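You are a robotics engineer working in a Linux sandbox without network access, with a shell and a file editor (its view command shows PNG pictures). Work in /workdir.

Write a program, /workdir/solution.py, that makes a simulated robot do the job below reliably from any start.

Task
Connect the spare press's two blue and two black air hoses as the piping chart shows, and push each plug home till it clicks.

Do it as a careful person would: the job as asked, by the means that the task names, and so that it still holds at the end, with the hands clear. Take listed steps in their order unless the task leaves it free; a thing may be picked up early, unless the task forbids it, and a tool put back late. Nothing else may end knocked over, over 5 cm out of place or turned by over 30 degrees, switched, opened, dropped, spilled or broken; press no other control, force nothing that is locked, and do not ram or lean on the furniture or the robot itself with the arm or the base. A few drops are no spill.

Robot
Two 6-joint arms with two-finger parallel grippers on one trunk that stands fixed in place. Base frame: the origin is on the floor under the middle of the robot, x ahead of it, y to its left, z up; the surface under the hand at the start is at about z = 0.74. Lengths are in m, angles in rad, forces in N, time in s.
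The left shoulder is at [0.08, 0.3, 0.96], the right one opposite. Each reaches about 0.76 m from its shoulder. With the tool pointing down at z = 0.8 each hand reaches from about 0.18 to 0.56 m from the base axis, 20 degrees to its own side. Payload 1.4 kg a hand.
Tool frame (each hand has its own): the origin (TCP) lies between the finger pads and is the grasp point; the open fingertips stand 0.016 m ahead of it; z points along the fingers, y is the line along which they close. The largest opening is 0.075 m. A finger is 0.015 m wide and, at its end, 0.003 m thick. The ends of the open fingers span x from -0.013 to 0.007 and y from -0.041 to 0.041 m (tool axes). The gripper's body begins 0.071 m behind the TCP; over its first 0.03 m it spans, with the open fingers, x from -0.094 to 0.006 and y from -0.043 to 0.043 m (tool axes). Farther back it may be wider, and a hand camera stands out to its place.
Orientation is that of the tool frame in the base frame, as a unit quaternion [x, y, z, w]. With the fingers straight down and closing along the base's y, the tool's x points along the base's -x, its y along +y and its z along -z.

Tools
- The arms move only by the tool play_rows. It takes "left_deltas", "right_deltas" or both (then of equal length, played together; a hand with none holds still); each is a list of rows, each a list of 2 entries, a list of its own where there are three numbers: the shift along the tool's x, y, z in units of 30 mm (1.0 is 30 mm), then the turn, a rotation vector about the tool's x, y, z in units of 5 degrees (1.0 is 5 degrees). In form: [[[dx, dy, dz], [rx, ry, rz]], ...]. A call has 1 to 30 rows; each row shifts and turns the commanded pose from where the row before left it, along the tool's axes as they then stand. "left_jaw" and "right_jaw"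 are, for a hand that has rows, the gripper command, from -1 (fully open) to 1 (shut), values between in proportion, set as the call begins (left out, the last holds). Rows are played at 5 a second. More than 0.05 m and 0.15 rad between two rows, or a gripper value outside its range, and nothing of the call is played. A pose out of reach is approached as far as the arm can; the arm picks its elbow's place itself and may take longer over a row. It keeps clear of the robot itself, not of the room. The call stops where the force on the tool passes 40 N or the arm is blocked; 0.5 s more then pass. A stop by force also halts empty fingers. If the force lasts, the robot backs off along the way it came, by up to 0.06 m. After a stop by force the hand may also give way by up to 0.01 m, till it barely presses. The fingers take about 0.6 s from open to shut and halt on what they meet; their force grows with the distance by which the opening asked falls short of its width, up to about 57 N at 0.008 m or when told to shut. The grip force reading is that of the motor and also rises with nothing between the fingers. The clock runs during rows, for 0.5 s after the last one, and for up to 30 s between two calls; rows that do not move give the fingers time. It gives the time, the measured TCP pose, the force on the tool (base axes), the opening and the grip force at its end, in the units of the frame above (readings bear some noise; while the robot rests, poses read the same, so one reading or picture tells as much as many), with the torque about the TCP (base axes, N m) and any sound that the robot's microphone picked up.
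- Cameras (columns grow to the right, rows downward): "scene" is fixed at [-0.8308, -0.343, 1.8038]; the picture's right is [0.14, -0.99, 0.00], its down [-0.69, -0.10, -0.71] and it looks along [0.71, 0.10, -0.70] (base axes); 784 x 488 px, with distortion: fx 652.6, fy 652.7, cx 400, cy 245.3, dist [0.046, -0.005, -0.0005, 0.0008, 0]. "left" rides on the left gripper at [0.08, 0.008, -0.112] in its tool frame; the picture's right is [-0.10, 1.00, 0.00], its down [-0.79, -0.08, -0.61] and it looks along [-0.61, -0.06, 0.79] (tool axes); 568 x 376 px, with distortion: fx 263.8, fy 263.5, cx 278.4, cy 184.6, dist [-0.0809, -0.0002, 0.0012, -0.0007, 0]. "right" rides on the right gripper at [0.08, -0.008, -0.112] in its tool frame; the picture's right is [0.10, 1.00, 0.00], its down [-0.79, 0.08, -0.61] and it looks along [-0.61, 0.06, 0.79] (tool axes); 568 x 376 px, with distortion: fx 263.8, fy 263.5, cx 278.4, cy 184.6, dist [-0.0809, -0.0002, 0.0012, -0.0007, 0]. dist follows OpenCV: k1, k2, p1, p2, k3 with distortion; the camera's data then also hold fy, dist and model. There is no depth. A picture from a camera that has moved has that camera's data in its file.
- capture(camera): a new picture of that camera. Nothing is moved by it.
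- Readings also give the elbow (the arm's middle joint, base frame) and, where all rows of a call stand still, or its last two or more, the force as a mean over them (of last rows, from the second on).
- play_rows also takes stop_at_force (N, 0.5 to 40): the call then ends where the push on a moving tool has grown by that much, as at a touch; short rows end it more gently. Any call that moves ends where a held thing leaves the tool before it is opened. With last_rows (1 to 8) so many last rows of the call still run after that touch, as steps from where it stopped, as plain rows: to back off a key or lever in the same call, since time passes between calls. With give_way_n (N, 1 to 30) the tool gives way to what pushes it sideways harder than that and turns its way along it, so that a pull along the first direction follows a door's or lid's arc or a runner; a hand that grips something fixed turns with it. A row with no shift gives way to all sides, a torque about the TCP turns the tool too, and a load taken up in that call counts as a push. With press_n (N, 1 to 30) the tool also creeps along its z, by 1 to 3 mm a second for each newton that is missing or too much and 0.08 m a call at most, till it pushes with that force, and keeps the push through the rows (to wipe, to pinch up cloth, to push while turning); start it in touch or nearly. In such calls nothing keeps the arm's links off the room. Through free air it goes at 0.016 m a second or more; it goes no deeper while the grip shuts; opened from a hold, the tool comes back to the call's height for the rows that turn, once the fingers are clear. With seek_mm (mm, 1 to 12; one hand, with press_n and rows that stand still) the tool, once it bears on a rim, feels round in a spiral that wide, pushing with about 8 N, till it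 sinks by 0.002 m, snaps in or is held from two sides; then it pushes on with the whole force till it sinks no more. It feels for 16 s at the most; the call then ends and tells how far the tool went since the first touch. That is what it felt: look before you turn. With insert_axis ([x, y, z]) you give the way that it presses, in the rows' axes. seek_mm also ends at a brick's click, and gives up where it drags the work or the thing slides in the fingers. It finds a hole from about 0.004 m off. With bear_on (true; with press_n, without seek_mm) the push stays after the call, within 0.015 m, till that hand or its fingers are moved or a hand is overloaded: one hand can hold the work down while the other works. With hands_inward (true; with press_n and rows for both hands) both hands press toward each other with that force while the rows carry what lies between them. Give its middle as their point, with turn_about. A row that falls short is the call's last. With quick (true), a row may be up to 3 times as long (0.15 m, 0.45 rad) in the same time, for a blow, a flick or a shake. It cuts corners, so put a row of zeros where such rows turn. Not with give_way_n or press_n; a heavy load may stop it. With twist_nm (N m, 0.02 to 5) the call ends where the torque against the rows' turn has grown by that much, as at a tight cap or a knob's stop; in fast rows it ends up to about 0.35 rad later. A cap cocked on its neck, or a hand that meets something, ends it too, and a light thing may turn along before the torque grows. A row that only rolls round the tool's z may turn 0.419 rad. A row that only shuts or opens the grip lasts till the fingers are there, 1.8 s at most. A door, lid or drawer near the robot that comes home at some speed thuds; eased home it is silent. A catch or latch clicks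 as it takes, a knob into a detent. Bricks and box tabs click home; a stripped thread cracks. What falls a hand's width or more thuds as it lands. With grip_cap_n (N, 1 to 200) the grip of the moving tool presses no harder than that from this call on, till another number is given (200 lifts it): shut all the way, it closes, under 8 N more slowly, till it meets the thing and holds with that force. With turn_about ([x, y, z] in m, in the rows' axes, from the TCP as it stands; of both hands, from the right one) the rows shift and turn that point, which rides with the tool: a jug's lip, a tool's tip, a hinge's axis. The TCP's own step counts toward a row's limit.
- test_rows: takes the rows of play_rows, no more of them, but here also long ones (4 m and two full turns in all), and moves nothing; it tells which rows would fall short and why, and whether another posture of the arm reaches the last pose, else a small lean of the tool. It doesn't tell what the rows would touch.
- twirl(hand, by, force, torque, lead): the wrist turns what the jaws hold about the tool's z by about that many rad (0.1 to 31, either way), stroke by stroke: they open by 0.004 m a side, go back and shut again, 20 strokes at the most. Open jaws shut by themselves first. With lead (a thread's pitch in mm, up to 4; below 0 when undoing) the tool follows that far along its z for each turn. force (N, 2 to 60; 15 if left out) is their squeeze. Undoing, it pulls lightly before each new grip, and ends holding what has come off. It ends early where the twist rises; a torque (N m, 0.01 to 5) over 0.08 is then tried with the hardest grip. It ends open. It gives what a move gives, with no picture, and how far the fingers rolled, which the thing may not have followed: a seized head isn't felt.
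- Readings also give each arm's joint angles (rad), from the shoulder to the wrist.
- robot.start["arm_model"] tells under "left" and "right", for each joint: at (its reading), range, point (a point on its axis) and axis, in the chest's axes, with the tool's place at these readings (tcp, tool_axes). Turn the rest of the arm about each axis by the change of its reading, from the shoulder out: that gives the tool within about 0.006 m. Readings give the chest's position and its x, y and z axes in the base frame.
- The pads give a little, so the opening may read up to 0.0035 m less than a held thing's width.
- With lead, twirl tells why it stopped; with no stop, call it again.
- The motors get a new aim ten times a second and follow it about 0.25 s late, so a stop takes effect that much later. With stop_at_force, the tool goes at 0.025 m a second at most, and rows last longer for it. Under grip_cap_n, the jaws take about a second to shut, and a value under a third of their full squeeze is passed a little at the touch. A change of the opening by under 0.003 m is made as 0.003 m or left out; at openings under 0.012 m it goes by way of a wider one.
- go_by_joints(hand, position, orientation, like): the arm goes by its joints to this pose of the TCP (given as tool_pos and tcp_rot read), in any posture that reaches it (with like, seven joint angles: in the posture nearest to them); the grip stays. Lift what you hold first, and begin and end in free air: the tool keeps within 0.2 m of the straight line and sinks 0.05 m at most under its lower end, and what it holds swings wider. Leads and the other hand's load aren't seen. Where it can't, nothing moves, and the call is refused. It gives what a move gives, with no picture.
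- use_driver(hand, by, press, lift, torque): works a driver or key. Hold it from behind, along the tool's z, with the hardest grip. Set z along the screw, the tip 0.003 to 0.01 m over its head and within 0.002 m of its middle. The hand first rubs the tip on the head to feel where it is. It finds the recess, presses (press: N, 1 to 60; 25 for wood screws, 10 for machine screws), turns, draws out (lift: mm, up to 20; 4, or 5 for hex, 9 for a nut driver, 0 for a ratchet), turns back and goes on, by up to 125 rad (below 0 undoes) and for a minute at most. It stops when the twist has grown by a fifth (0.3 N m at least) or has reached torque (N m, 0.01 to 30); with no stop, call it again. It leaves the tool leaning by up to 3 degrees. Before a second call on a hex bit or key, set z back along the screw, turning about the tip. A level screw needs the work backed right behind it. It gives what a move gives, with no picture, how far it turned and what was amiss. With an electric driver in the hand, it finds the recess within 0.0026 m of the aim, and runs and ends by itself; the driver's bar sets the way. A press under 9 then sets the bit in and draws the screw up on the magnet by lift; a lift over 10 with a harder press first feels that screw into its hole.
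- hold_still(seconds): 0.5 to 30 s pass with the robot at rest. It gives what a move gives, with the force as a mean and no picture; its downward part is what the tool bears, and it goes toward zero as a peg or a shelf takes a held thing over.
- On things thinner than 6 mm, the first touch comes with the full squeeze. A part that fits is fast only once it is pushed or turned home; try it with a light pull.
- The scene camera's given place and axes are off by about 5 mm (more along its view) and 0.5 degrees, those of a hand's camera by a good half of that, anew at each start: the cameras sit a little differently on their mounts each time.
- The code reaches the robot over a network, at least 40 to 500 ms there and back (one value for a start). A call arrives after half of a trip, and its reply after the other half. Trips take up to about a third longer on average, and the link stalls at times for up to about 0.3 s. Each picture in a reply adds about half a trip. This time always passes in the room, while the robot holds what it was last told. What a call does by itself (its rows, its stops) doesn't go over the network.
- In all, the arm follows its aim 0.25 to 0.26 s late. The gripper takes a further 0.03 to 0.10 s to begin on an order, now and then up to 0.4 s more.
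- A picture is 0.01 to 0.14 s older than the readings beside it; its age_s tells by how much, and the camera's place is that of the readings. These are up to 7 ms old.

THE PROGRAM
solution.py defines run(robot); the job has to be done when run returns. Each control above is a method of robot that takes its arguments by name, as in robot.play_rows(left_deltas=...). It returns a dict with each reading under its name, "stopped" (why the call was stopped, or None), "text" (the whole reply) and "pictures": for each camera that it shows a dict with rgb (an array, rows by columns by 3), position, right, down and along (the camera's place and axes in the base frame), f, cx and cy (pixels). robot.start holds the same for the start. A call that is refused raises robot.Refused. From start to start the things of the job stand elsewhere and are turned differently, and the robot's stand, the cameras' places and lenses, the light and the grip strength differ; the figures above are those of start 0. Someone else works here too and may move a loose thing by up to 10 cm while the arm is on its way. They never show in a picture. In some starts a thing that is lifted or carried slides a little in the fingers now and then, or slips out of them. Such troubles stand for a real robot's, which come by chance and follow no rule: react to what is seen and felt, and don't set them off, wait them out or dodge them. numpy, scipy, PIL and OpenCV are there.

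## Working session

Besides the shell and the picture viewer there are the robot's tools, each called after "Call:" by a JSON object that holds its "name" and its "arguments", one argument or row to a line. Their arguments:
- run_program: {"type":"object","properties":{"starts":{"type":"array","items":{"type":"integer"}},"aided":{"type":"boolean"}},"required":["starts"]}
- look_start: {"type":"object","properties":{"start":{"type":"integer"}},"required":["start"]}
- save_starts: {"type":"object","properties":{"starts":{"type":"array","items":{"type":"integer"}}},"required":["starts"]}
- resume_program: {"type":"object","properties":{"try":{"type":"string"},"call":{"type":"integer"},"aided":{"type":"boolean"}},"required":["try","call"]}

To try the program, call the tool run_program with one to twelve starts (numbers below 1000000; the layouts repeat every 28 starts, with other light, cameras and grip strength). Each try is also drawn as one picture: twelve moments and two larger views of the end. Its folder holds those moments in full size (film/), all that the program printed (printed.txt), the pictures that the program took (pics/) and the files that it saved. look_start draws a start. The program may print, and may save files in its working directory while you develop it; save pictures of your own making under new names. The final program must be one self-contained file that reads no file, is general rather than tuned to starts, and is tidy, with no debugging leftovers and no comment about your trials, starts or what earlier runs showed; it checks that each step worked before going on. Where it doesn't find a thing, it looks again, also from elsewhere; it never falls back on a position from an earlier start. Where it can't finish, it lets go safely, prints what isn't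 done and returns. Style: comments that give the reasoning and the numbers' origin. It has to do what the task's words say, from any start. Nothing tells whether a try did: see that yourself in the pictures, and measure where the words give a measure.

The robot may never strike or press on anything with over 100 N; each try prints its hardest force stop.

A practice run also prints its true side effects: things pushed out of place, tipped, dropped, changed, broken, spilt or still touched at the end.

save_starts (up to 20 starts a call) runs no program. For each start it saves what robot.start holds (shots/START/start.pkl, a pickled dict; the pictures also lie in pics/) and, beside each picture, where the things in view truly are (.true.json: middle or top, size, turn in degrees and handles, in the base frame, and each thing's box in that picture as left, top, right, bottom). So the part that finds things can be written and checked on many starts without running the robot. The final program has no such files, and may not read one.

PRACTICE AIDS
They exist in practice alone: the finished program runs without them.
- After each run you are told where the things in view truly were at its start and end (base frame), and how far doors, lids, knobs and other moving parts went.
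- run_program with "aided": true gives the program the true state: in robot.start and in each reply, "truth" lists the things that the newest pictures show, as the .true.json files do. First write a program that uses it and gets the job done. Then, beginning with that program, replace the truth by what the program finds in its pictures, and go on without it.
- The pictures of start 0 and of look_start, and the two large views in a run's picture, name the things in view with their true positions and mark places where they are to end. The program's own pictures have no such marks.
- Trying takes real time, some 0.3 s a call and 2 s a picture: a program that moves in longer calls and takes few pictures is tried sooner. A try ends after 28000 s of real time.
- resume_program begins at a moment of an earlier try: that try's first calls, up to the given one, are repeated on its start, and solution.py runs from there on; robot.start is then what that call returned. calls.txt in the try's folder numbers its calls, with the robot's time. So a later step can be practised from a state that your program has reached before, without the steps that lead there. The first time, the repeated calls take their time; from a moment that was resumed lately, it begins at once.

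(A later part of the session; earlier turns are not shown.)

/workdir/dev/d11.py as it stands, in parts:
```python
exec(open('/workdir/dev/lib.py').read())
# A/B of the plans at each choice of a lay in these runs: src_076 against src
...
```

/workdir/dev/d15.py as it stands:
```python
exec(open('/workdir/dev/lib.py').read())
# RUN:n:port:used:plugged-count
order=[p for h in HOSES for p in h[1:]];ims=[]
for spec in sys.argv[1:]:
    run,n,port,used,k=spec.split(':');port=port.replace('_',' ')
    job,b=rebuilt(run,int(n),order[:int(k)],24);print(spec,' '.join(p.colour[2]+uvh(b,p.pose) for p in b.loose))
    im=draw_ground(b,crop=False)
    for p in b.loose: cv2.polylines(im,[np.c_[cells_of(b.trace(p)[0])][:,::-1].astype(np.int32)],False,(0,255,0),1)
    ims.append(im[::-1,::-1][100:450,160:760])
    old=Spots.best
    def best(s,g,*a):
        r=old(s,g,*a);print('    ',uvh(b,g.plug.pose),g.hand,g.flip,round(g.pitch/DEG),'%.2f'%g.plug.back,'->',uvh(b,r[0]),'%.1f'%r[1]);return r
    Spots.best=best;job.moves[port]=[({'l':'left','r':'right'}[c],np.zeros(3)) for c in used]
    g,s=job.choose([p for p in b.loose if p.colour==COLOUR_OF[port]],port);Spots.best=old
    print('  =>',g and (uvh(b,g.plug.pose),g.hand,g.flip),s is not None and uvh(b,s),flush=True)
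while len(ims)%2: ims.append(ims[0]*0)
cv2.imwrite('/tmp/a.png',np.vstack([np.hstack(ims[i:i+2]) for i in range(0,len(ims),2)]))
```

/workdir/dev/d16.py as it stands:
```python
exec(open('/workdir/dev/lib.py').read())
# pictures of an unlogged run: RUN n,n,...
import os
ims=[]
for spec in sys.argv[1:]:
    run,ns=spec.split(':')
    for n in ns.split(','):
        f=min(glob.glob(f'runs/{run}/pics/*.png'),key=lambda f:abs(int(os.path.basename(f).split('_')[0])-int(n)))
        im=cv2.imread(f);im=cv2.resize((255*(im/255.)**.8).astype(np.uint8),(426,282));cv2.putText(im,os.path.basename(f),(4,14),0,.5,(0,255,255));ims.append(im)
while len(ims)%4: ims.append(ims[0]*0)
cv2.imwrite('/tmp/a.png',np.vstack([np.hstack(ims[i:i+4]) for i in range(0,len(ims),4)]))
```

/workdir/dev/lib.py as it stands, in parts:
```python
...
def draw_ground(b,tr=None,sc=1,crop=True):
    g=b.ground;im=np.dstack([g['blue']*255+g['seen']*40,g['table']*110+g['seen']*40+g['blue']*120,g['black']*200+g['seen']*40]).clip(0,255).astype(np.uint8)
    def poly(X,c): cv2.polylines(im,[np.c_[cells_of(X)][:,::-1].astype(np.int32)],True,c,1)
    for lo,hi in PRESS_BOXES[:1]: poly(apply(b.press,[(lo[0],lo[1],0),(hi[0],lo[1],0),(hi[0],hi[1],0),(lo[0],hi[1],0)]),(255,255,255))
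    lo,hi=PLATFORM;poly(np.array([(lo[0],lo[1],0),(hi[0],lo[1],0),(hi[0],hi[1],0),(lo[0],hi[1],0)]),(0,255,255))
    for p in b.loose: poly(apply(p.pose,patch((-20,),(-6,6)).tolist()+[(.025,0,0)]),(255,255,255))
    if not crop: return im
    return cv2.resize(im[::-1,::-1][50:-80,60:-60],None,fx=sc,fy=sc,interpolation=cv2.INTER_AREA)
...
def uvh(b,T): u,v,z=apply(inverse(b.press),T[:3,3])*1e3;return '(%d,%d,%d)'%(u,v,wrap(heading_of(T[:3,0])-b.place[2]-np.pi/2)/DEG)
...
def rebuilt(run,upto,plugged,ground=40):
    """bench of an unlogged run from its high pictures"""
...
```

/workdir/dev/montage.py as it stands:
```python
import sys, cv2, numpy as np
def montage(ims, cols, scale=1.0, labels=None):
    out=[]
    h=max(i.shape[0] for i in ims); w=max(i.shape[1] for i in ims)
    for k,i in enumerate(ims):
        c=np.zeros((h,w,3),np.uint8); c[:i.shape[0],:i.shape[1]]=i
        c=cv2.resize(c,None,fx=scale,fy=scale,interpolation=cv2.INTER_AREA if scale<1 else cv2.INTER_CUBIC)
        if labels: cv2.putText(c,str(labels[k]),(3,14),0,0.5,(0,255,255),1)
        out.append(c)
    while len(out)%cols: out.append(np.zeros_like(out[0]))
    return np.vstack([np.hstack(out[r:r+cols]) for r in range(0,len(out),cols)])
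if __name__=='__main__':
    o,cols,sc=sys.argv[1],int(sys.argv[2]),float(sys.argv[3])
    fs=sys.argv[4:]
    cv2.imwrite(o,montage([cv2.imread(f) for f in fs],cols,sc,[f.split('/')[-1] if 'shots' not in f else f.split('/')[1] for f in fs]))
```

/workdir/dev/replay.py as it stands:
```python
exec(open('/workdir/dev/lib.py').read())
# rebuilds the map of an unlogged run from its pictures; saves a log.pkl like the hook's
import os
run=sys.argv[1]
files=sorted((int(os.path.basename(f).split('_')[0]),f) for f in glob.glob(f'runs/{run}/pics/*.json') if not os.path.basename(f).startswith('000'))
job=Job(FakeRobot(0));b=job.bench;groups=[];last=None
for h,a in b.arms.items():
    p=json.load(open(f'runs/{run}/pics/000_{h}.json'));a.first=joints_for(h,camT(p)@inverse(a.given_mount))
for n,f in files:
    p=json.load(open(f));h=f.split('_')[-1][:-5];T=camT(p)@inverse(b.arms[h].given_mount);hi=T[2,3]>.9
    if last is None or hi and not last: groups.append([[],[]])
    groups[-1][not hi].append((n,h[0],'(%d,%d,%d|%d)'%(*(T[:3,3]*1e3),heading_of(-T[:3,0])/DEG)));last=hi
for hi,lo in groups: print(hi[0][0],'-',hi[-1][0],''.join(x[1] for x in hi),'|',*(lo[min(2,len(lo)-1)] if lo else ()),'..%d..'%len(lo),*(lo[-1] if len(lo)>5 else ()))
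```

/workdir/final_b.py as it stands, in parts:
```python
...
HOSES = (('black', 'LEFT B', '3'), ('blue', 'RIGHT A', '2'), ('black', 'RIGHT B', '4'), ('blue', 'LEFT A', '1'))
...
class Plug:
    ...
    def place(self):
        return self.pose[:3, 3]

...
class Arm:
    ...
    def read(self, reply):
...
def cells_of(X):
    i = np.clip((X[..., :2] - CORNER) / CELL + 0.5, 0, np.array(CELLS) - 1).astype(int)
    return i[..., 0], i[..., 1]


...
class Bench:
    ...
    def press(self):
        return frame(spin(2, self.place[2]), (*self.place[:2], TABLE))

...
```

Call:
{"name": "run_program", "arguments": {
  "starts": [212,213,214,215]
}}

```text
start 212: the program ran to its end; ended at 1403 s after 766 calls; force stops 0; side effects: none; picture: runs/077_start212/film.png
truly, at the start (base frame, m): blue air hose middle [0.072, -0.648, 0.745]; blue air hose middle [-0.05, -0.537, 0.744]; black air hose middle [0.492, -0.058, 0.744]; black hose plug middle [0.586, -0.121, 0.747], turned 43.0 degrees; black hose plug middle [0.557, -0.15, 0.747], turned 35.0 degrees; black air hose middle [0.328, -0.084, 0.744]; black hose plug middle [0.442, -0.077, 0.747], turned 81.0 degrees; black hose plug middle [0.436, -0.118, 0.747], turned 72.0 degrees; spare press middle [0.279, -0.431, 0.787], turned -140.0 degrees; piping chart middle [0.464, -0.562, 0.873], turned -142.0 degrees
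truly, at the end (base frame, m): blue air hose middle [0.249, -0.264, 0.775]; blue hose plug middle [0.28, -0.375, 0.786], turned 49.0 degrees; blue hose plug middle [0.362, -0.277, 0.786], turned 51.0 degrees; blue air hose middle [0.131, -0.425, 0.776]; blue hose plug middle [0.256, -0.402, 0.786], turned -123.0 degrees; blue hose plug middle [0.131, -0.551, 0.786], turned -144.0 degrees; black air hose middle [0.105, -0.423, 0.78]; black hose plug middle [0.156, -0.521, 0.786], turned 48.0 degrees; black hose plug middle [0.213, -0.453, 0.786], turned 50.0 degrees; black air hose middle [0.216, -0.308, 0.772]; black hose plug middle [0.236, -0.426, 0.785], turned 43.0 degrees; black hose plug middle [0.336, -0.308, 0.785], turned 53.0 degrees; spare press middle [0.3, -0.46, 0.787], turned -130.0 degrees; piping chart middle [0.47, -0.565, 0.873], turned -141.0 degrees
All eight plugs have clicked home.

start 213: the program ran to its end; ended at 2209 s after 1168 calls; force stops 0; side effects: air hose blue1 is still touched; picture: runs/077_start213/film.png
truly, at the start (base frame, m): blue air hose middle [0.489, 0.115, 0.744]; blue hose plug middle [0.425, 0.022, 0.747], turned -48.0 degrees; blue hose plug middle [0.396, 0.052, 0.747], turned -56.0 degrees; blue air hose middle [0.321, 0.157, 0.744]; blue hose plug middle [0.279, 0.052, 0.747], turned -35.0 degrees; blue hose plug middle [0.244, 0.074, 0.747], turned -43.0 degrees; black air hose middle [-0.085, 0.635, 0.744]; black hose plug middle [-0.021, 0.729, 0.747], turned 132.0 degrees; black hose plug middle [0.008, 0.699, 0.747], turned 125.0 degrees; black air hose middle [-0.018, 0.567, 0.744]; black hose plug middle [0.033, 0.668, 0.747], turned 140.0 degrees; black hose plug middle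 [0.066, 0.643, 0.747], turned 132.0 degrees; spare press middle [0.269, 0.469, 0.787], turned -53.0 degrees; piping chart middle [0.457, 0.597, 0.873], turned -45.0 degrees
truly, at the end (base frame, m): blue air hose middle [0.102, 0.488, 0.787]; blue hose plug middle [0.212, 0.492, 0.786], turned 125.0 degrees; blue hose plug middle [0.134, 0.594, 0.786], turned 128.0 degrees; blue air hose middle [0.225, 0.336, 0.773]; blue hose plug middle [0.234, 0.463, 0.786], turned -48.0 degrees; blue hose plug middle [0.351, 0.308, 0.786], turned -58.0 degrees; black air hose middle [0.22, 0.312, 0.776]; black hose plug middle [0.328, 0.339, 0.786], turned 125.0 degrees; black hose plug middle [0.274, 0.409, 0.785], turned 128.0 degrees; black air hose middle [0.134, 0.443, 0.773]; black hose plug middle [0.253, 0.437, 0.785], turned 122.0 degrees; black hose plug middle [0.159, 0.561, 0.785], turned 130.0 degrees; spare press middle [0.299, 0.493, 0.787], turned -53.0 degrees; piping chart middle [0.457, 0.597, 0.873], turned -45.0 degrees
All eight plugs have clicked home.

start 214: the program ran to its end; ended at 1941 s after 1128 calls; force stops 0; side effects: none; picture: runs/077_start214/film.png
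truly, at the start (base frame, m): blue air hose middle [-0.04, -0.552, 0.747]; blue hose plug middle [-0.152, -0.525, 0.747], turned -118.0 degrees; blue hose plug middle [-0.132, -0.489, 0.747], turned -126.0 degrees; blue air hose middle [0.116, -0.523, 0.744]; blue hose plug middle [0.001, -0.525, 0.747], turned -86.0 degrees; blue hose plug middle [0.008, -0.486, 0.747], turned -89.0 degrees; black air hose middle [0.493, -0.056, 0.746]; black hose plug middle [0.588, -0.12, 0.747], turned 43.0 degrees; black hose plug middle [0.559, -0.148, 0.747], turned 35.0 degrees; black air hose middle [0.418, -0.065, 0.744]; black hose plug middle [0.495, -0.149, 0.747], turned 28.0 degrees; black hose plug middle [0.46, -0.17, 0.747], turned 22.0 degrees; spare press middle [0.279, -0.438, 0.789], turned -137.0 degrees; piping chart middle [0.486, -0.559, 0.873], turned -130.0 degrees
truly, at the end (base frame, m): blue air hose middle [0.126, -0.435, 0.776]; blue hose plug middle [0.129, -0.56, 0.786], turned 45.0 degrees; blue hose plug middle [0.249, -0.408, 0.786], turned 56.0 degrees; blue air hose middle [0.255, -0.248, 0.784]; blue hose plug middle [0.271, -0.38, 0.786], turned 154.0 degrees; blue hose plug middle [0.351, -0.279, 0.785], turned 49.0 degrees; black air hose middle [0.101, -0.431, 0.78]; black hose plug middle [0.153, -0.53, 0.786], turned 48.0 degrees; black hose plug middle [0.208, -0.461, 0.786], turned 52.0 degrees; black air hose middle [0.205, -0.316, 0.773]; black hose plug middle [0.229, -0.433, 0.785], turned 43.0 degrees; black hose plug middle [0.325, -0.311, 0.785], turned 55.0 degrees; spare press middle [0.295, -0.464, 0.787], turned -128.0 degrees; piping chart middle [0.486, -0.559, 0.873], turned -130.0 degrees
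Setback: the fingers hold no hose, or more than one
Setback: the hose is not where it was
All eight plugs have clicked home.

start 215: the program ran to its end; ended at 2180 s after 1304 calls; force stops 0; side effects: none; picture: runs/077_start215/film.png
truly, at the start (base frame, m): blue air hose middle [0.343, -0.315, 0.747]; blue hose plug middle [0.253, -0.383, 0.747], turned -64.0 degrees; blue hose plug middle [0.234, -0.347, 0.747], turned -63.0 degrees; blue air hose middle [0.472, -0.265, 0.747]; blue hose plug middle [0.359, -0.252, 0.747], turned -107.0 degrees; blue hose plug middle [0.375, -0.207, 0.747], turned -119.0 degrees; black air hose middle [0.388, 0.409, 0.744]; black hose plug middle [0.5, 0.43, 0.747], turned 87.0 degrees; black hose plug middle [0.5, 0.389, 0.747], turned 80.0 degrees; black air hose middle [0.375, 0.264, 0.744]; black hose plug middle [0.48, 0.307, 0.747], turned 99.0 degrees; black hose plug middle [0.488, 0.266, 0.747], turned 91.0 degrees; spare press middle [0.519, 0.024, 0.787], turned -85.0 degrees
truly, at the end (base frame, m): blue air hose middle [0.347, 0.117, 0.774]; blue hose plug middle [0.433, 0.196, 0.786], turned 102.0 degrees; blue hose plug middle [0.445, 0.069, 0.786], turned 94.0 degrees; blue air hose middle [0.375, -0.077, 0.778]; blue hose plug middle [0.466, -0.16, 0.786], turned 88.0 degrees; blue hose plug middle [0.448, 0.034, 0.786], turned 97.0 degrees; black air hose middle [0.359, -0.064, 0.79]; black hose plug middle [0.463, -0.121, 0.786], turned -86.0 degrees; black hose plug middle [0.455, -0.033, 0.786], turned 32.0 degrees; black air hose middle [0.352, 0.07, 0.773]; black hose plug middle [0.451, 0.002, 0.785], turned 87.0 degrees; black hose plug middle [0.436, 0.156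, 0.785], turned 98.0 degrees
Setback: there is no room for the hand
Setback: there is no room for the hand
Setback: the plug sits badly in the fingers
All eight plugs have clicked home.
```

View /workdir/runs/077_start213/film.png

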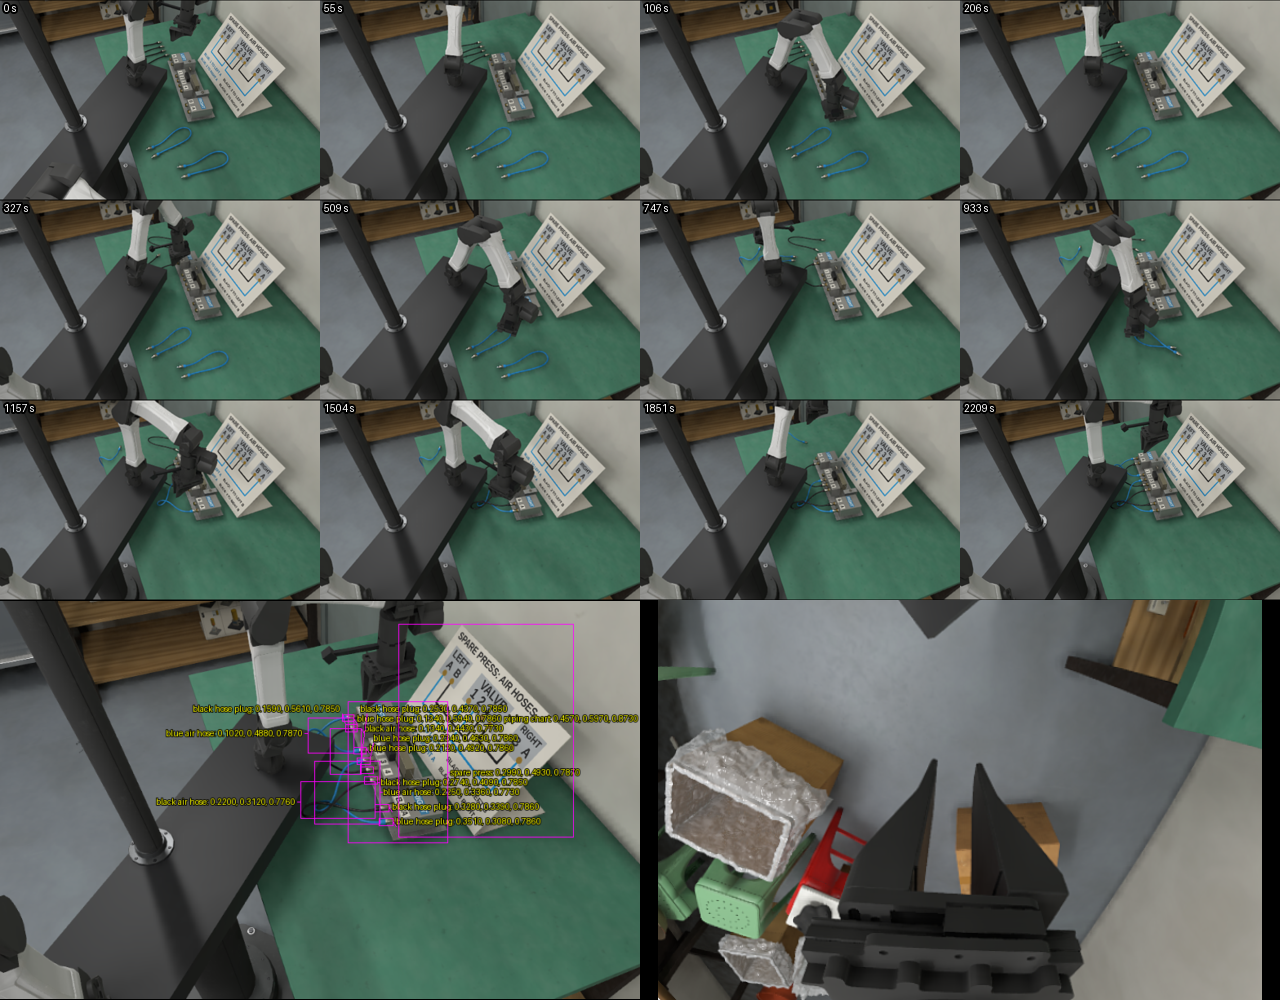

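```bash
cd /workdir; python3 dev/replay.py 077_start213; ls runs/077_start213/film; ls runs/077_start213/pics | grep png | tail -12 | tr '\n' ' '; grep -n "^PLATFORM" -B1 -A2 src/*.py
```

```text
1 - 1 l | 2 r (397,-303,883|0) ..1..
3 - 40 llllllllllll | 43 l (310,279,850|-53) ..1..
72 - 72 l | 75 l (96,573,855|133) ..1..
104 - 114 lllll | 122 l (-174,602,800|79) ..2..
153 - 162 lllll | 182 l (44,651,766|45) ..14.. 215 l (139,563,800|37)
222 - 229 llll | 246 l (8,625,764|80) ..7.. 271 l (238,433,796|37)
278 - 287 lllll | 296 l (371,209,789|-85) ..2..
326 - 344 llllllr | 355 l (553,155,796|97) ..2..
393 - 403 lllll | 413 l (-106,528,795|-138) ..2..
441 - 450 lllll | 458 l (411,89,791|-92) ..2..
489 - 497 lllll | 505 l (305,185,789|-69) ..2..
534 - 539 lll | 554 l (416,129,757|53) ..12.. 580 l (337,295,795|39)
586 - 594 lllll | 613 l (376,141,756|-3) ..5..
645 - 656 lllll | 663 l (-99,775,802|28) ..2..
699 - 713 llllll | 734 l (468,163,757|21) ..14.. 766 l (318,332,796|38)
772 - 781 lllll | 799 l (373,170,757|-11) ..12.. 827 l (263,407,796|39)
833 - 844 lllll | 863 l (-231,594,772|101) ..3..
884 - 893 lllll | 901 l (-107,749,803|41) ..2..
929 - 937 lllll | 944 l (-54,685,798|114) ..2..
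974 - 981 llll | 988 l (-299,627,806|107) ..2..
1019 - 1028 lllll | 1034 l (-137,707,802|95) ..2..
1061 - 1068 llll | 1075 l (0,530,790|18) ..2..
1102 - 1111 lllll | 1128 l (-58,595,766|2) ..13.. 1156 l (114,594,801|37)
1162 - 1171 lllll | 1187 l (-77,645,767|102) ..11.. 1227 l (197,491,796|35)
1234 - 1236 ll | ..0..
00_0s.png
01_55s.png
02_106s.png
03_206s.png
04_327s.png
05_509s.png
06_747s.png
07_933s.png
08_1157s.png
09_1504s.png
10_1851s.png
11_2209s.png
931_left.png 933_left.png 935_left.png 937_left.png 941_left.png 944_left.png 974_left.png 977_left.png 979_left.png 981_left.png 984_left.png 988_left.png src/10_kin.py-19-UP = np.array([0.0, 0.0, 1.0])
src/10_kin.py:20:PLATFORM = np.array([(-0.08, -0.43, 0.8), (0.16, 0.43, 0.855)])  # the robot's own, seen in the pictures
src/10_kin.py-21-
src/10_kin.py-22-
```

```bash
cd /workdir; python3 - <<'EOF'
import glob,os
n=sorted(int(os.path.basename(f).split('_')[0]) for f in glob.glob('runs/077_start213/pics/*left.png'))
print([i for i in n if i>830])
EOF
python3 dev/d16.py 077_start213:844,893,937,981,1028,1068,1111,1171,1234,1236,1227,1187
```

```text
[833, 836, 839, 842, 844, 849, 851, 863, 884, 886, 888, 891, 893, 896, 901, 929, 931, 933, 935, 937, 941, 944, 974, 977, 979, 981, 984, 988, 1019, 1021, 1023, 1025, 1028, 1031, 1034, 1061, 1063, 1065, 1068, 1071, 1075, 1102, 1105, 1107, 1109, 1111, 1114, 1116, 1128, 1131, 1134, 1136, 1138, 1142, 1148, 1151, 1152, 1154, 1156, 1162, 1164, 1166, 1168, 1171, 1175, 1177, 1187, 1202, 1208, 1211, 1213, 1222, 1224, 1225, 1227, 1234, 1236]
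```

View /tmp/a.png

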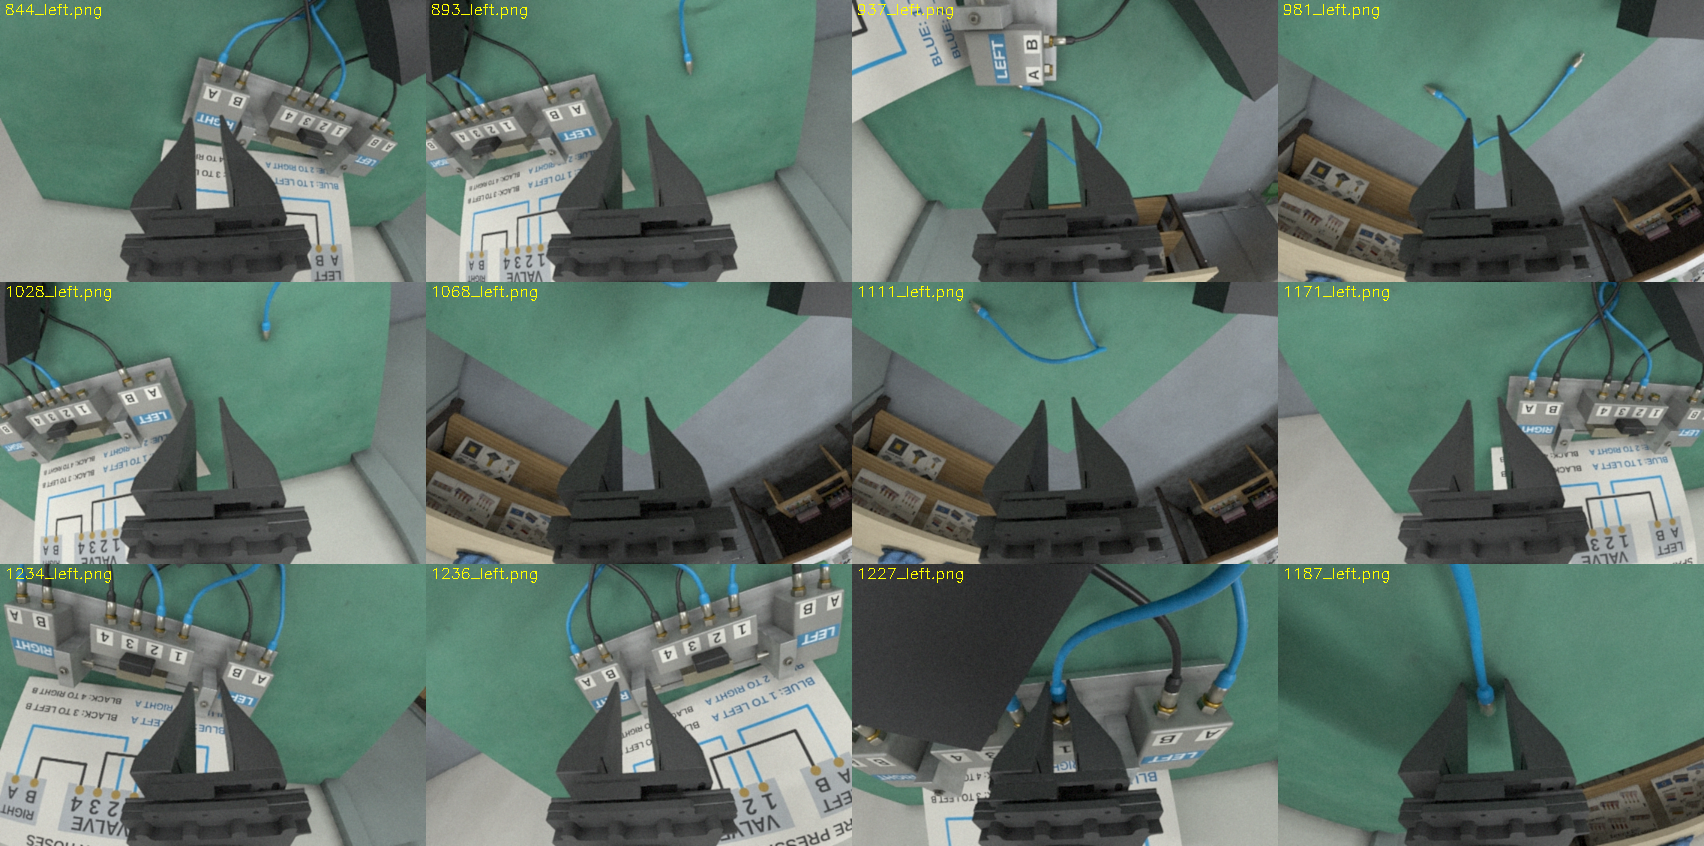

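```bash
cd /workdir; python3 - <<'EOF'
import glob,os
n=sorted(int(os.path.basename(f).split('_')[0]) for f in glob.glob('runs/077_start213/pics/*left.png'))
print([i for i in n if 270<i<700])
EOF
cat > dev/d18.py <<'EOF'
exec(open('/workdir/dev/lib.py').read())
# RUN n:plugged-count ... : maps
order=[p for h in HOSES for p in h[1:]];ims=[];run=sys.argv[1]
for spec in sys.argv[2:]:
    n,k=spec.split(':')
    job,b=rebuilt(run,int(n),order[:int(k)],12);print(spec,' '.join(p.colour[2]+uvh(b,p.pose) for p in b.loose),flush=True)
    im=draw_ground(b,crop=False)
    c=cells_of(b.press[:3,3]);M=cv2.getRotationMatrix2D((float(c[1]),float(c[0])),-np.degrees(b.place[2])+90,1.3);M[:,2]+=np.array([330-c[1],90-c[0]])
    im=cv2.warpAffine(im,M,(660,330));cv2.putText(im,spec,(5,15),0,.5,(0,255,255));ims.append(im)
while len(ims)%3: ims.append(ims[0]*0)
cv2.imwrite('/tmp/a.png',np.vstack([np.hstack(ims[i:i+3]) for i in range(0,len(ims),3)]))
EOF
export OMP_NUM_THREADS=1; time python3 dev/d18.py 077_start213 287:2 344:2 403:2 450:2 656:4 713:4 844:6 893:6 937:6
```

```text
[271, 278, 280, 282, 284, 287, 291, 296, 326, 330, 333, 336, 340, 342, 351, 355, 393, 395, 398, 400, 403, 408, 413, 441, 443, 445, 448, 450, 455, 458, 489, 491, 493, 495, 497, 500, 505, 534, 536, 539, 542, 544, 554, 557, 560, 562, 564, 568, 574, 576, 577, 580, 586, 588, 590, 592, 594, 597, 599, 613, 616, 623, 645, 648, 651, 653, 656, 660, 663, 699]
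287:2 u(450,-178,-167) u(409,-181,-173) u(299,-289,-156) a(-371,35,-17) a(-294,-24,-36)
344:2 u(459,-126,-175) u(414,-130,177) u(-263,-162,-17) u(-234,-177,-11) a(-371,37,-17) a(-290,-21,-42)
403:2 u(-263,-161,-17) u(-390,-337,72) u(-235,-176,-19) a(-371,39,-17) a(-292,-21,-36)
450:2 u(-383,-340,71) u(377,-324,-159) u(420,-324,-159) a(-371,35,-18) a(-290,-20,-39)
656:4 a(-371,38,-14) a(-291,-22,-39)
713:4 u(-389,-338,67) a(366,-50,-18) a(381,-58,-16)
844:6 
893:6 u(-365,-47,7) u(-242,-198,-93)
937:6 u(-221,0,-15) u(-324,-8,-11)
real	0m42.138s
user	0m40.744s
sys	0m0.358s
```

View /tmp/a.png

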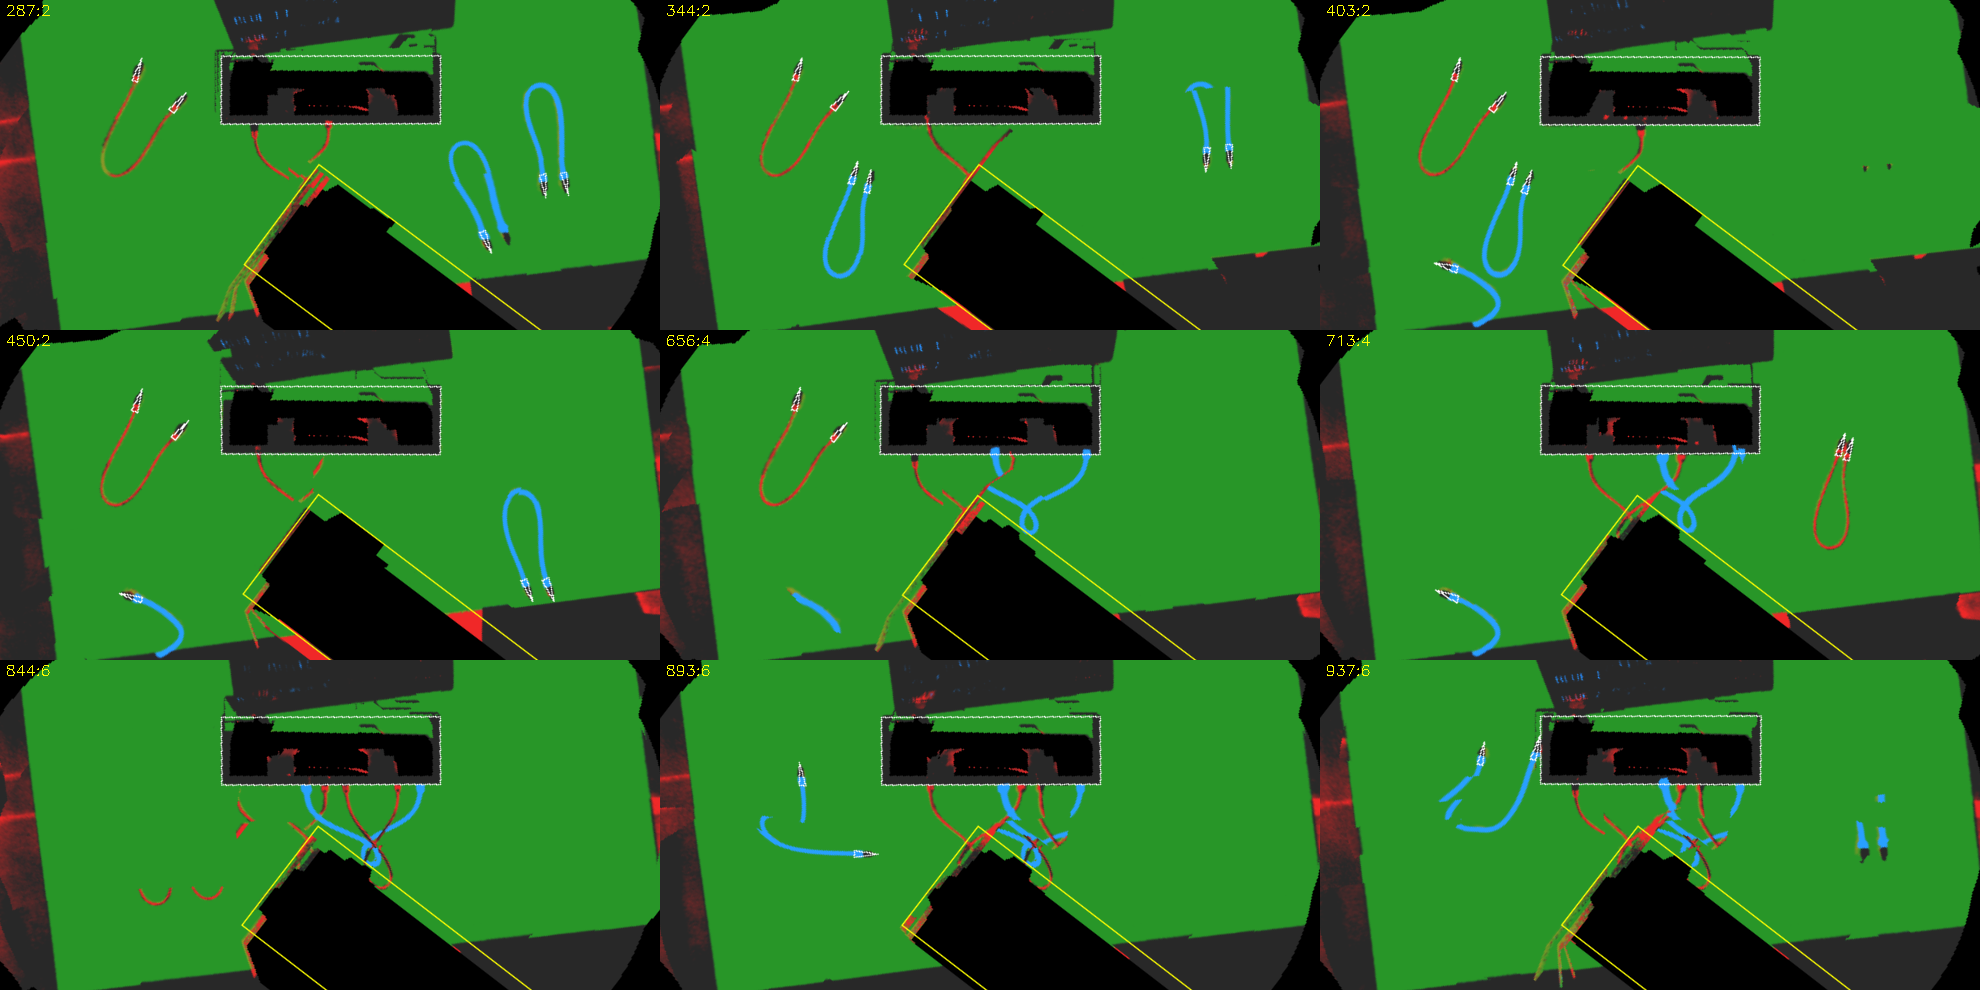

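```bash
cd /workdir; export OMP_NUM_THREADS=1; python3 dev/d15.py 077_start213:287:RIGHT_A::2 077_start213:344:RIGHT_A::2 & sed -n 350,396p runs/077_start213/calls.txt | cut -c1-150; wait; python3 dev/d16.py 077_start213:351,355,393,400,403,849,851,863,884,886,896,901
```

```text
350 726.4 s capture
351 731.5 s play_rows
352 731.8 s capture
353 738.9 s play_rows
354 740.0 s play_rows
355 740.3 s capture
356 746.5 s play_rows
357 747.5 s play_rows
358 749.1 s play_rows
359 749.3 s capture
360 750.7 s play_rows
361 752.4 s play_rows
362 753.3 s play_rows
363 754.5 s play_rows
364 754.8 s capture
365 756.1 s play_rows
366 757.1 s play_rows
367 758.0 s play_rows
368 759.0 s play_rows
369 760.0 s play_rows
370 760.9 s play_rows
371 761.9 s play_rows
372 763.0 s play_rows
373 765.0 s play_rows
374 769.4 s play_rows
375 776.2 s play_rows
376 782.0 s play_rows
377 783.5 s play_rows
378 788.9 s play_rows
379 789.9 s play_rows
380 790.8 s play_rows
381 791.8 s play_rows
382 792.8 s play_rows
383 794.0 s play_rows
384 794.9 s play_rows
385 796.1 s play_rows
386 797.1 s play_rows
387 799.0 s play_rows
388 801.0 s play_rows
389 803.0 s play_rows
390 806.3 s play_rows
391 806.6 s capture
392 809.7 s play_rows
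393 810.0 s capture
394 815.2 s play_rows
395 815.5 s capture
396 822.7 s play_rows
077_start213:287:RIGHT_A::2 u(450,-178,-167) u(409,-181,-173) u(299,-289,-156) a(-371,35,-17) a(-294,-24,-36)
     (241,-171,-156) right 1 24 0.13 -> (398,-174,-135) 11.8
     (230,-141,-172) left 0 -10 0.16 -> (401,-108,15) 8.5
     (230,-141,-172) left 1 12 0.16 -> (401,-108,15) 8.6
     (409,-181,-173) right 1 18 0.00 -> (519,-200,-90) 11.3
     (409,-181,-173) left 1 12 0.00 -> (319,0,29) 8.3
     (409,-181,-173) left 0 12 0.00 -> (319,40,15) 6.1
  => ('(230,-141,-172)', 'left', 1) (401,-108,15)
077_start213:344:RIGHT_A::2 u(459,-124,-175) u(413,-129,177) u(-262,-159,-17) u(-234,-176,-15) a(-371,36,-17) a(-290,-22,-44)
     (-318,-329,10) left 0 12 0.17 -> (325,-254,14) 5.1
     (427,7,70) left 1 24 0.17 -> (399,-247,29) 5.1
     (459,-124,-175) left 1 12 0.00 -> (279,-120,14) 5.0
     (-262,-159,-17) left 0 12 0.00 -> (319,-80,-29) 4.1
     (459,-124,-175) right 1 24 0.00 -> (359,-240,-164) 7.6
  => ('(427,7,70)', 'left', 1) (399,-247,29)
```

View /tmp/a.png

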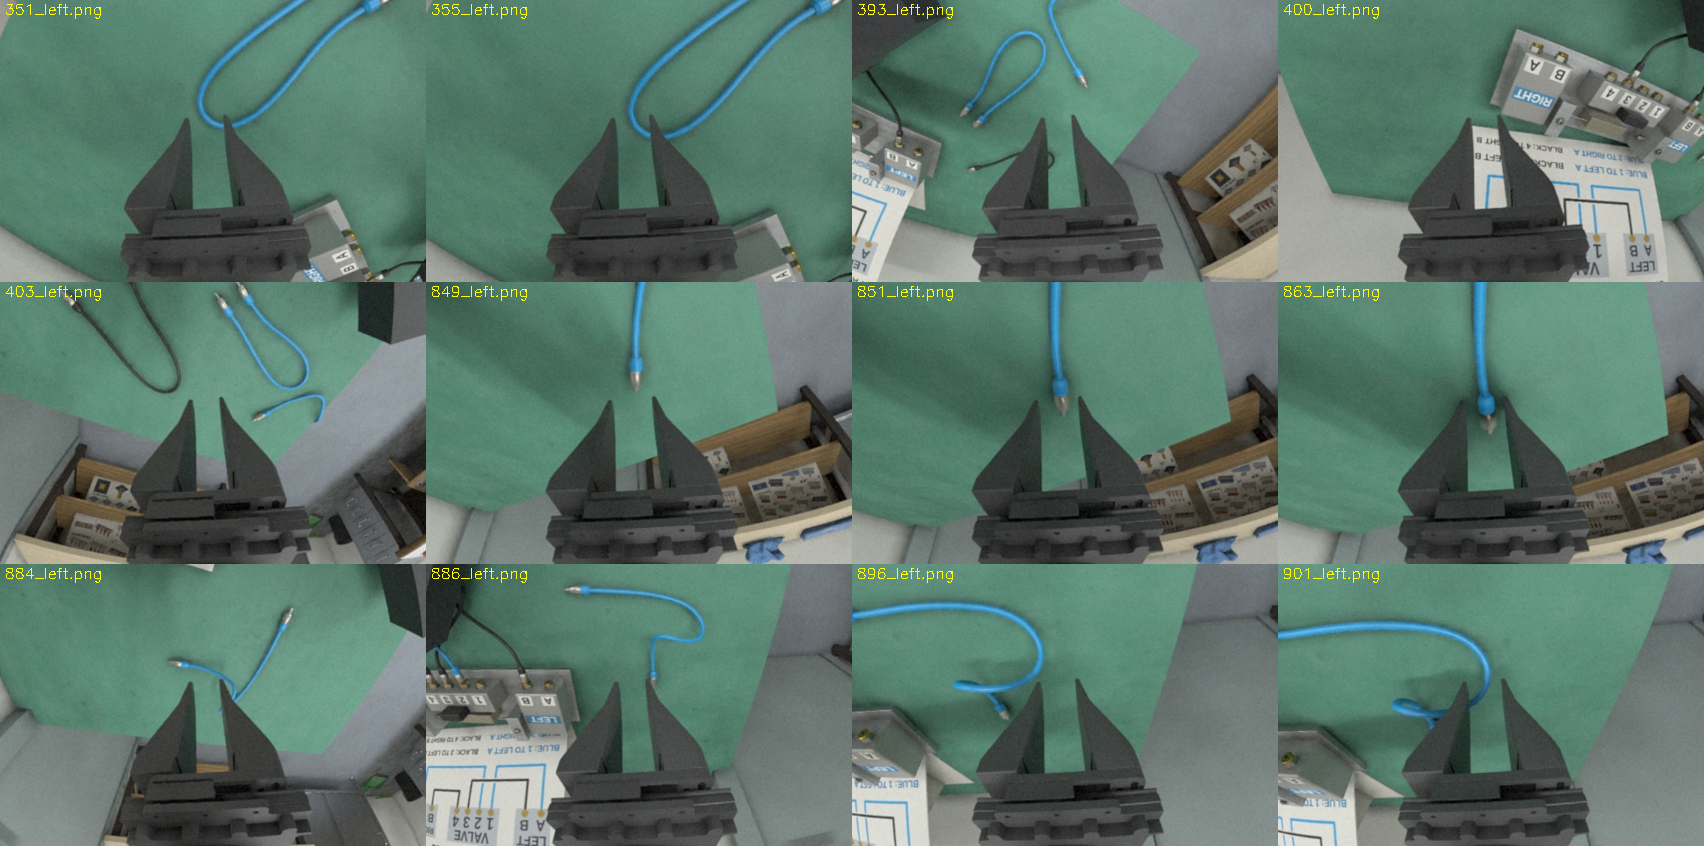

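```bash
cd /workdir; for r in 077_start212 077_start214 076_start210 076_start201 076_start205 076_start207 076_start208 076_start209 076_start211; do echo "$r: $(python3 dev/replay.py $r | awk '{printf "%s>%s ", $4, $7}')"; done
```

```text
077_start212: lrlrrrrrrrrrlrrrr>r r>r rrrrr>r rrrr>r rrrrr>r rrrrrr>r rrrr>r rrrr>r rrrr>r rrrrrrr>r rrrrrr>r rrrr>r rrrrr>r rrr>r rr> 
077_start214: lrlrrrrrrlrrrrrr>r rrr>r r>r rrrrrr>r rrrr>r rrrrr>r rrrrr>r rrrrrr>r rrrrrrrr>r rrrrr>r rrrrr>r rrlrrr>r rrrr>r rrrrr>r rrrrrrrrlrrrlrrr>l lrrrrrrrrlrrrrr>r rrrrr>r rrrr>l llrrr>r rr> 
076_start210: lrlrrrrrrrrlrrl>r r>r r>r rrrrrr>r rrrrr>r rrrrr>r rrrrrrr>r rrrrr>r rrrrr>r rrrrr>r rrlrr>r rrrrr>r rrrrr>r rrrr>l lllr>r rrrlr>l llrr>r rrrlr>r rrrrrlrr>r rrrr>r rrr> 
076_start201: lrlrrrrrrrrrrrrr>r r>r rrrrr>r rrr>r rrrrrr>r rrrrrr>r rrrr>r rrrr>r rrrrrr>r rrrrrrr>r rrrr>r rrrrr>r rrrr>r rr> 
076_start205: lrllllllrlllll>l l>l l>l l>l llllll>l llll>l lll>l llll>l llllrl>l lllllr>l llllll>l lllll>l llllllll>l llllll>l llll>l lll>l llllll> 
076_start207: l>r lllllllllll>l l>l l>l llllll>l llllll>l llll>l llll>l llllll>l llll>l llll>l lllll>l llllll>l llll>l lllll>l lllll>l l>l lll> 
076_start208: lrlrrrrrrrrrlrrrr>r r>r rrrrr>r rrrr>r rrrrr>r rrrrrlr>r rrrrr>r rrr>r rrrrr>r rrlrrr>r rrrr>r rrrrrr>r rrrr>r rr> 
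076_start209: l>r llllllrllllll>l l>l l>l l>l lllll>l lllllll>l llll>l lllll>l llrlrrl>l llllll>l llll>l llllll>l lllllll>l lllll>l llll>l llll>l llll>l l>l lll> 
076_start211: lrlllllrrrrrlrlrlrrl>l llll>l llrl>r rrlrlrl>r rrrrr>r lrrllrrllr>r rrrrr>r rrrrrr>r rrlrr>l llllr>l lrlrrr>r rlrlrlr>r rrrrr>r rrrr>l llll>l lrlrlrlr>l llll>l lllll>l lr> 
```

```bash
cd /workdir; python3 dev/replay.py 076_start210
```

```text
1 - 44 lrlrrrrrrrrlrrl | 50 r (118,-513,853|-132) ..1..
76 - 76 r | 78 r (324,-262,852|53) ..1..
102 - 102 r | 105 r (141,-536,853|-132) ..1..
130 - 145 rrrrrr | 161 r (459,-182,754|-44) ..13.. 193 r (322,-300,792|-40)
200 - 209 rrrrr | 225 r (343,-172,754|5) ..5..
254 - 265 rrrrr | 270 r (75,-597,788|-30) ..2..
300 - 317 rrrrrrr | 325 r (49,-584,786|165) ..2..
352 - 360 rrrrr | 378 r (-9,-664,759|-75) ..14.. 412 r (140,-548,792|-38)
418 - 428 rrrrr | 447 r (-15,-631,759|-102) ..16.. 512 r (250,-398,793|-37)
518 - 528 rrrrr | 537 r (452,1,788|-17) ..2..
569 - 579 rrlrr | 599 r (33,-683,759|-58) ..13.. 634 r (163,-516,794|-40)
641 - 649 rrrrr | 665 r (44,-600,757|-91) ..5..
693 - 703 rrrrr | 712 r (282,-60,786|-55) ..2..
737 - 743 rrrr | 753 l (304,-145,790|28) ..2..
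779 - 787 lllr | 793 r (338,-4,787|4) ..2..
818 - 829 rrrlr | 837 l (305,-174,788|-4) ..2..
865 - 873 llrr | 878 r (321,14,787|-10) ..2..
905 - 916 rrrlr | 935 r (426,-199,754|-44) ..14.. 963 r (369,-280,794|-41)
985 - 1004 rrrrrlrr | 1020 r (399,-220,754|-82) ..14.. 1053 r (368,-278,791|-43)
1059 - 1065 rrrr | 1082 r (370,-162,754|19) ..13.. 1116 r (476,-375,861|48)
1143 - 1147 rrr | ..0..
```

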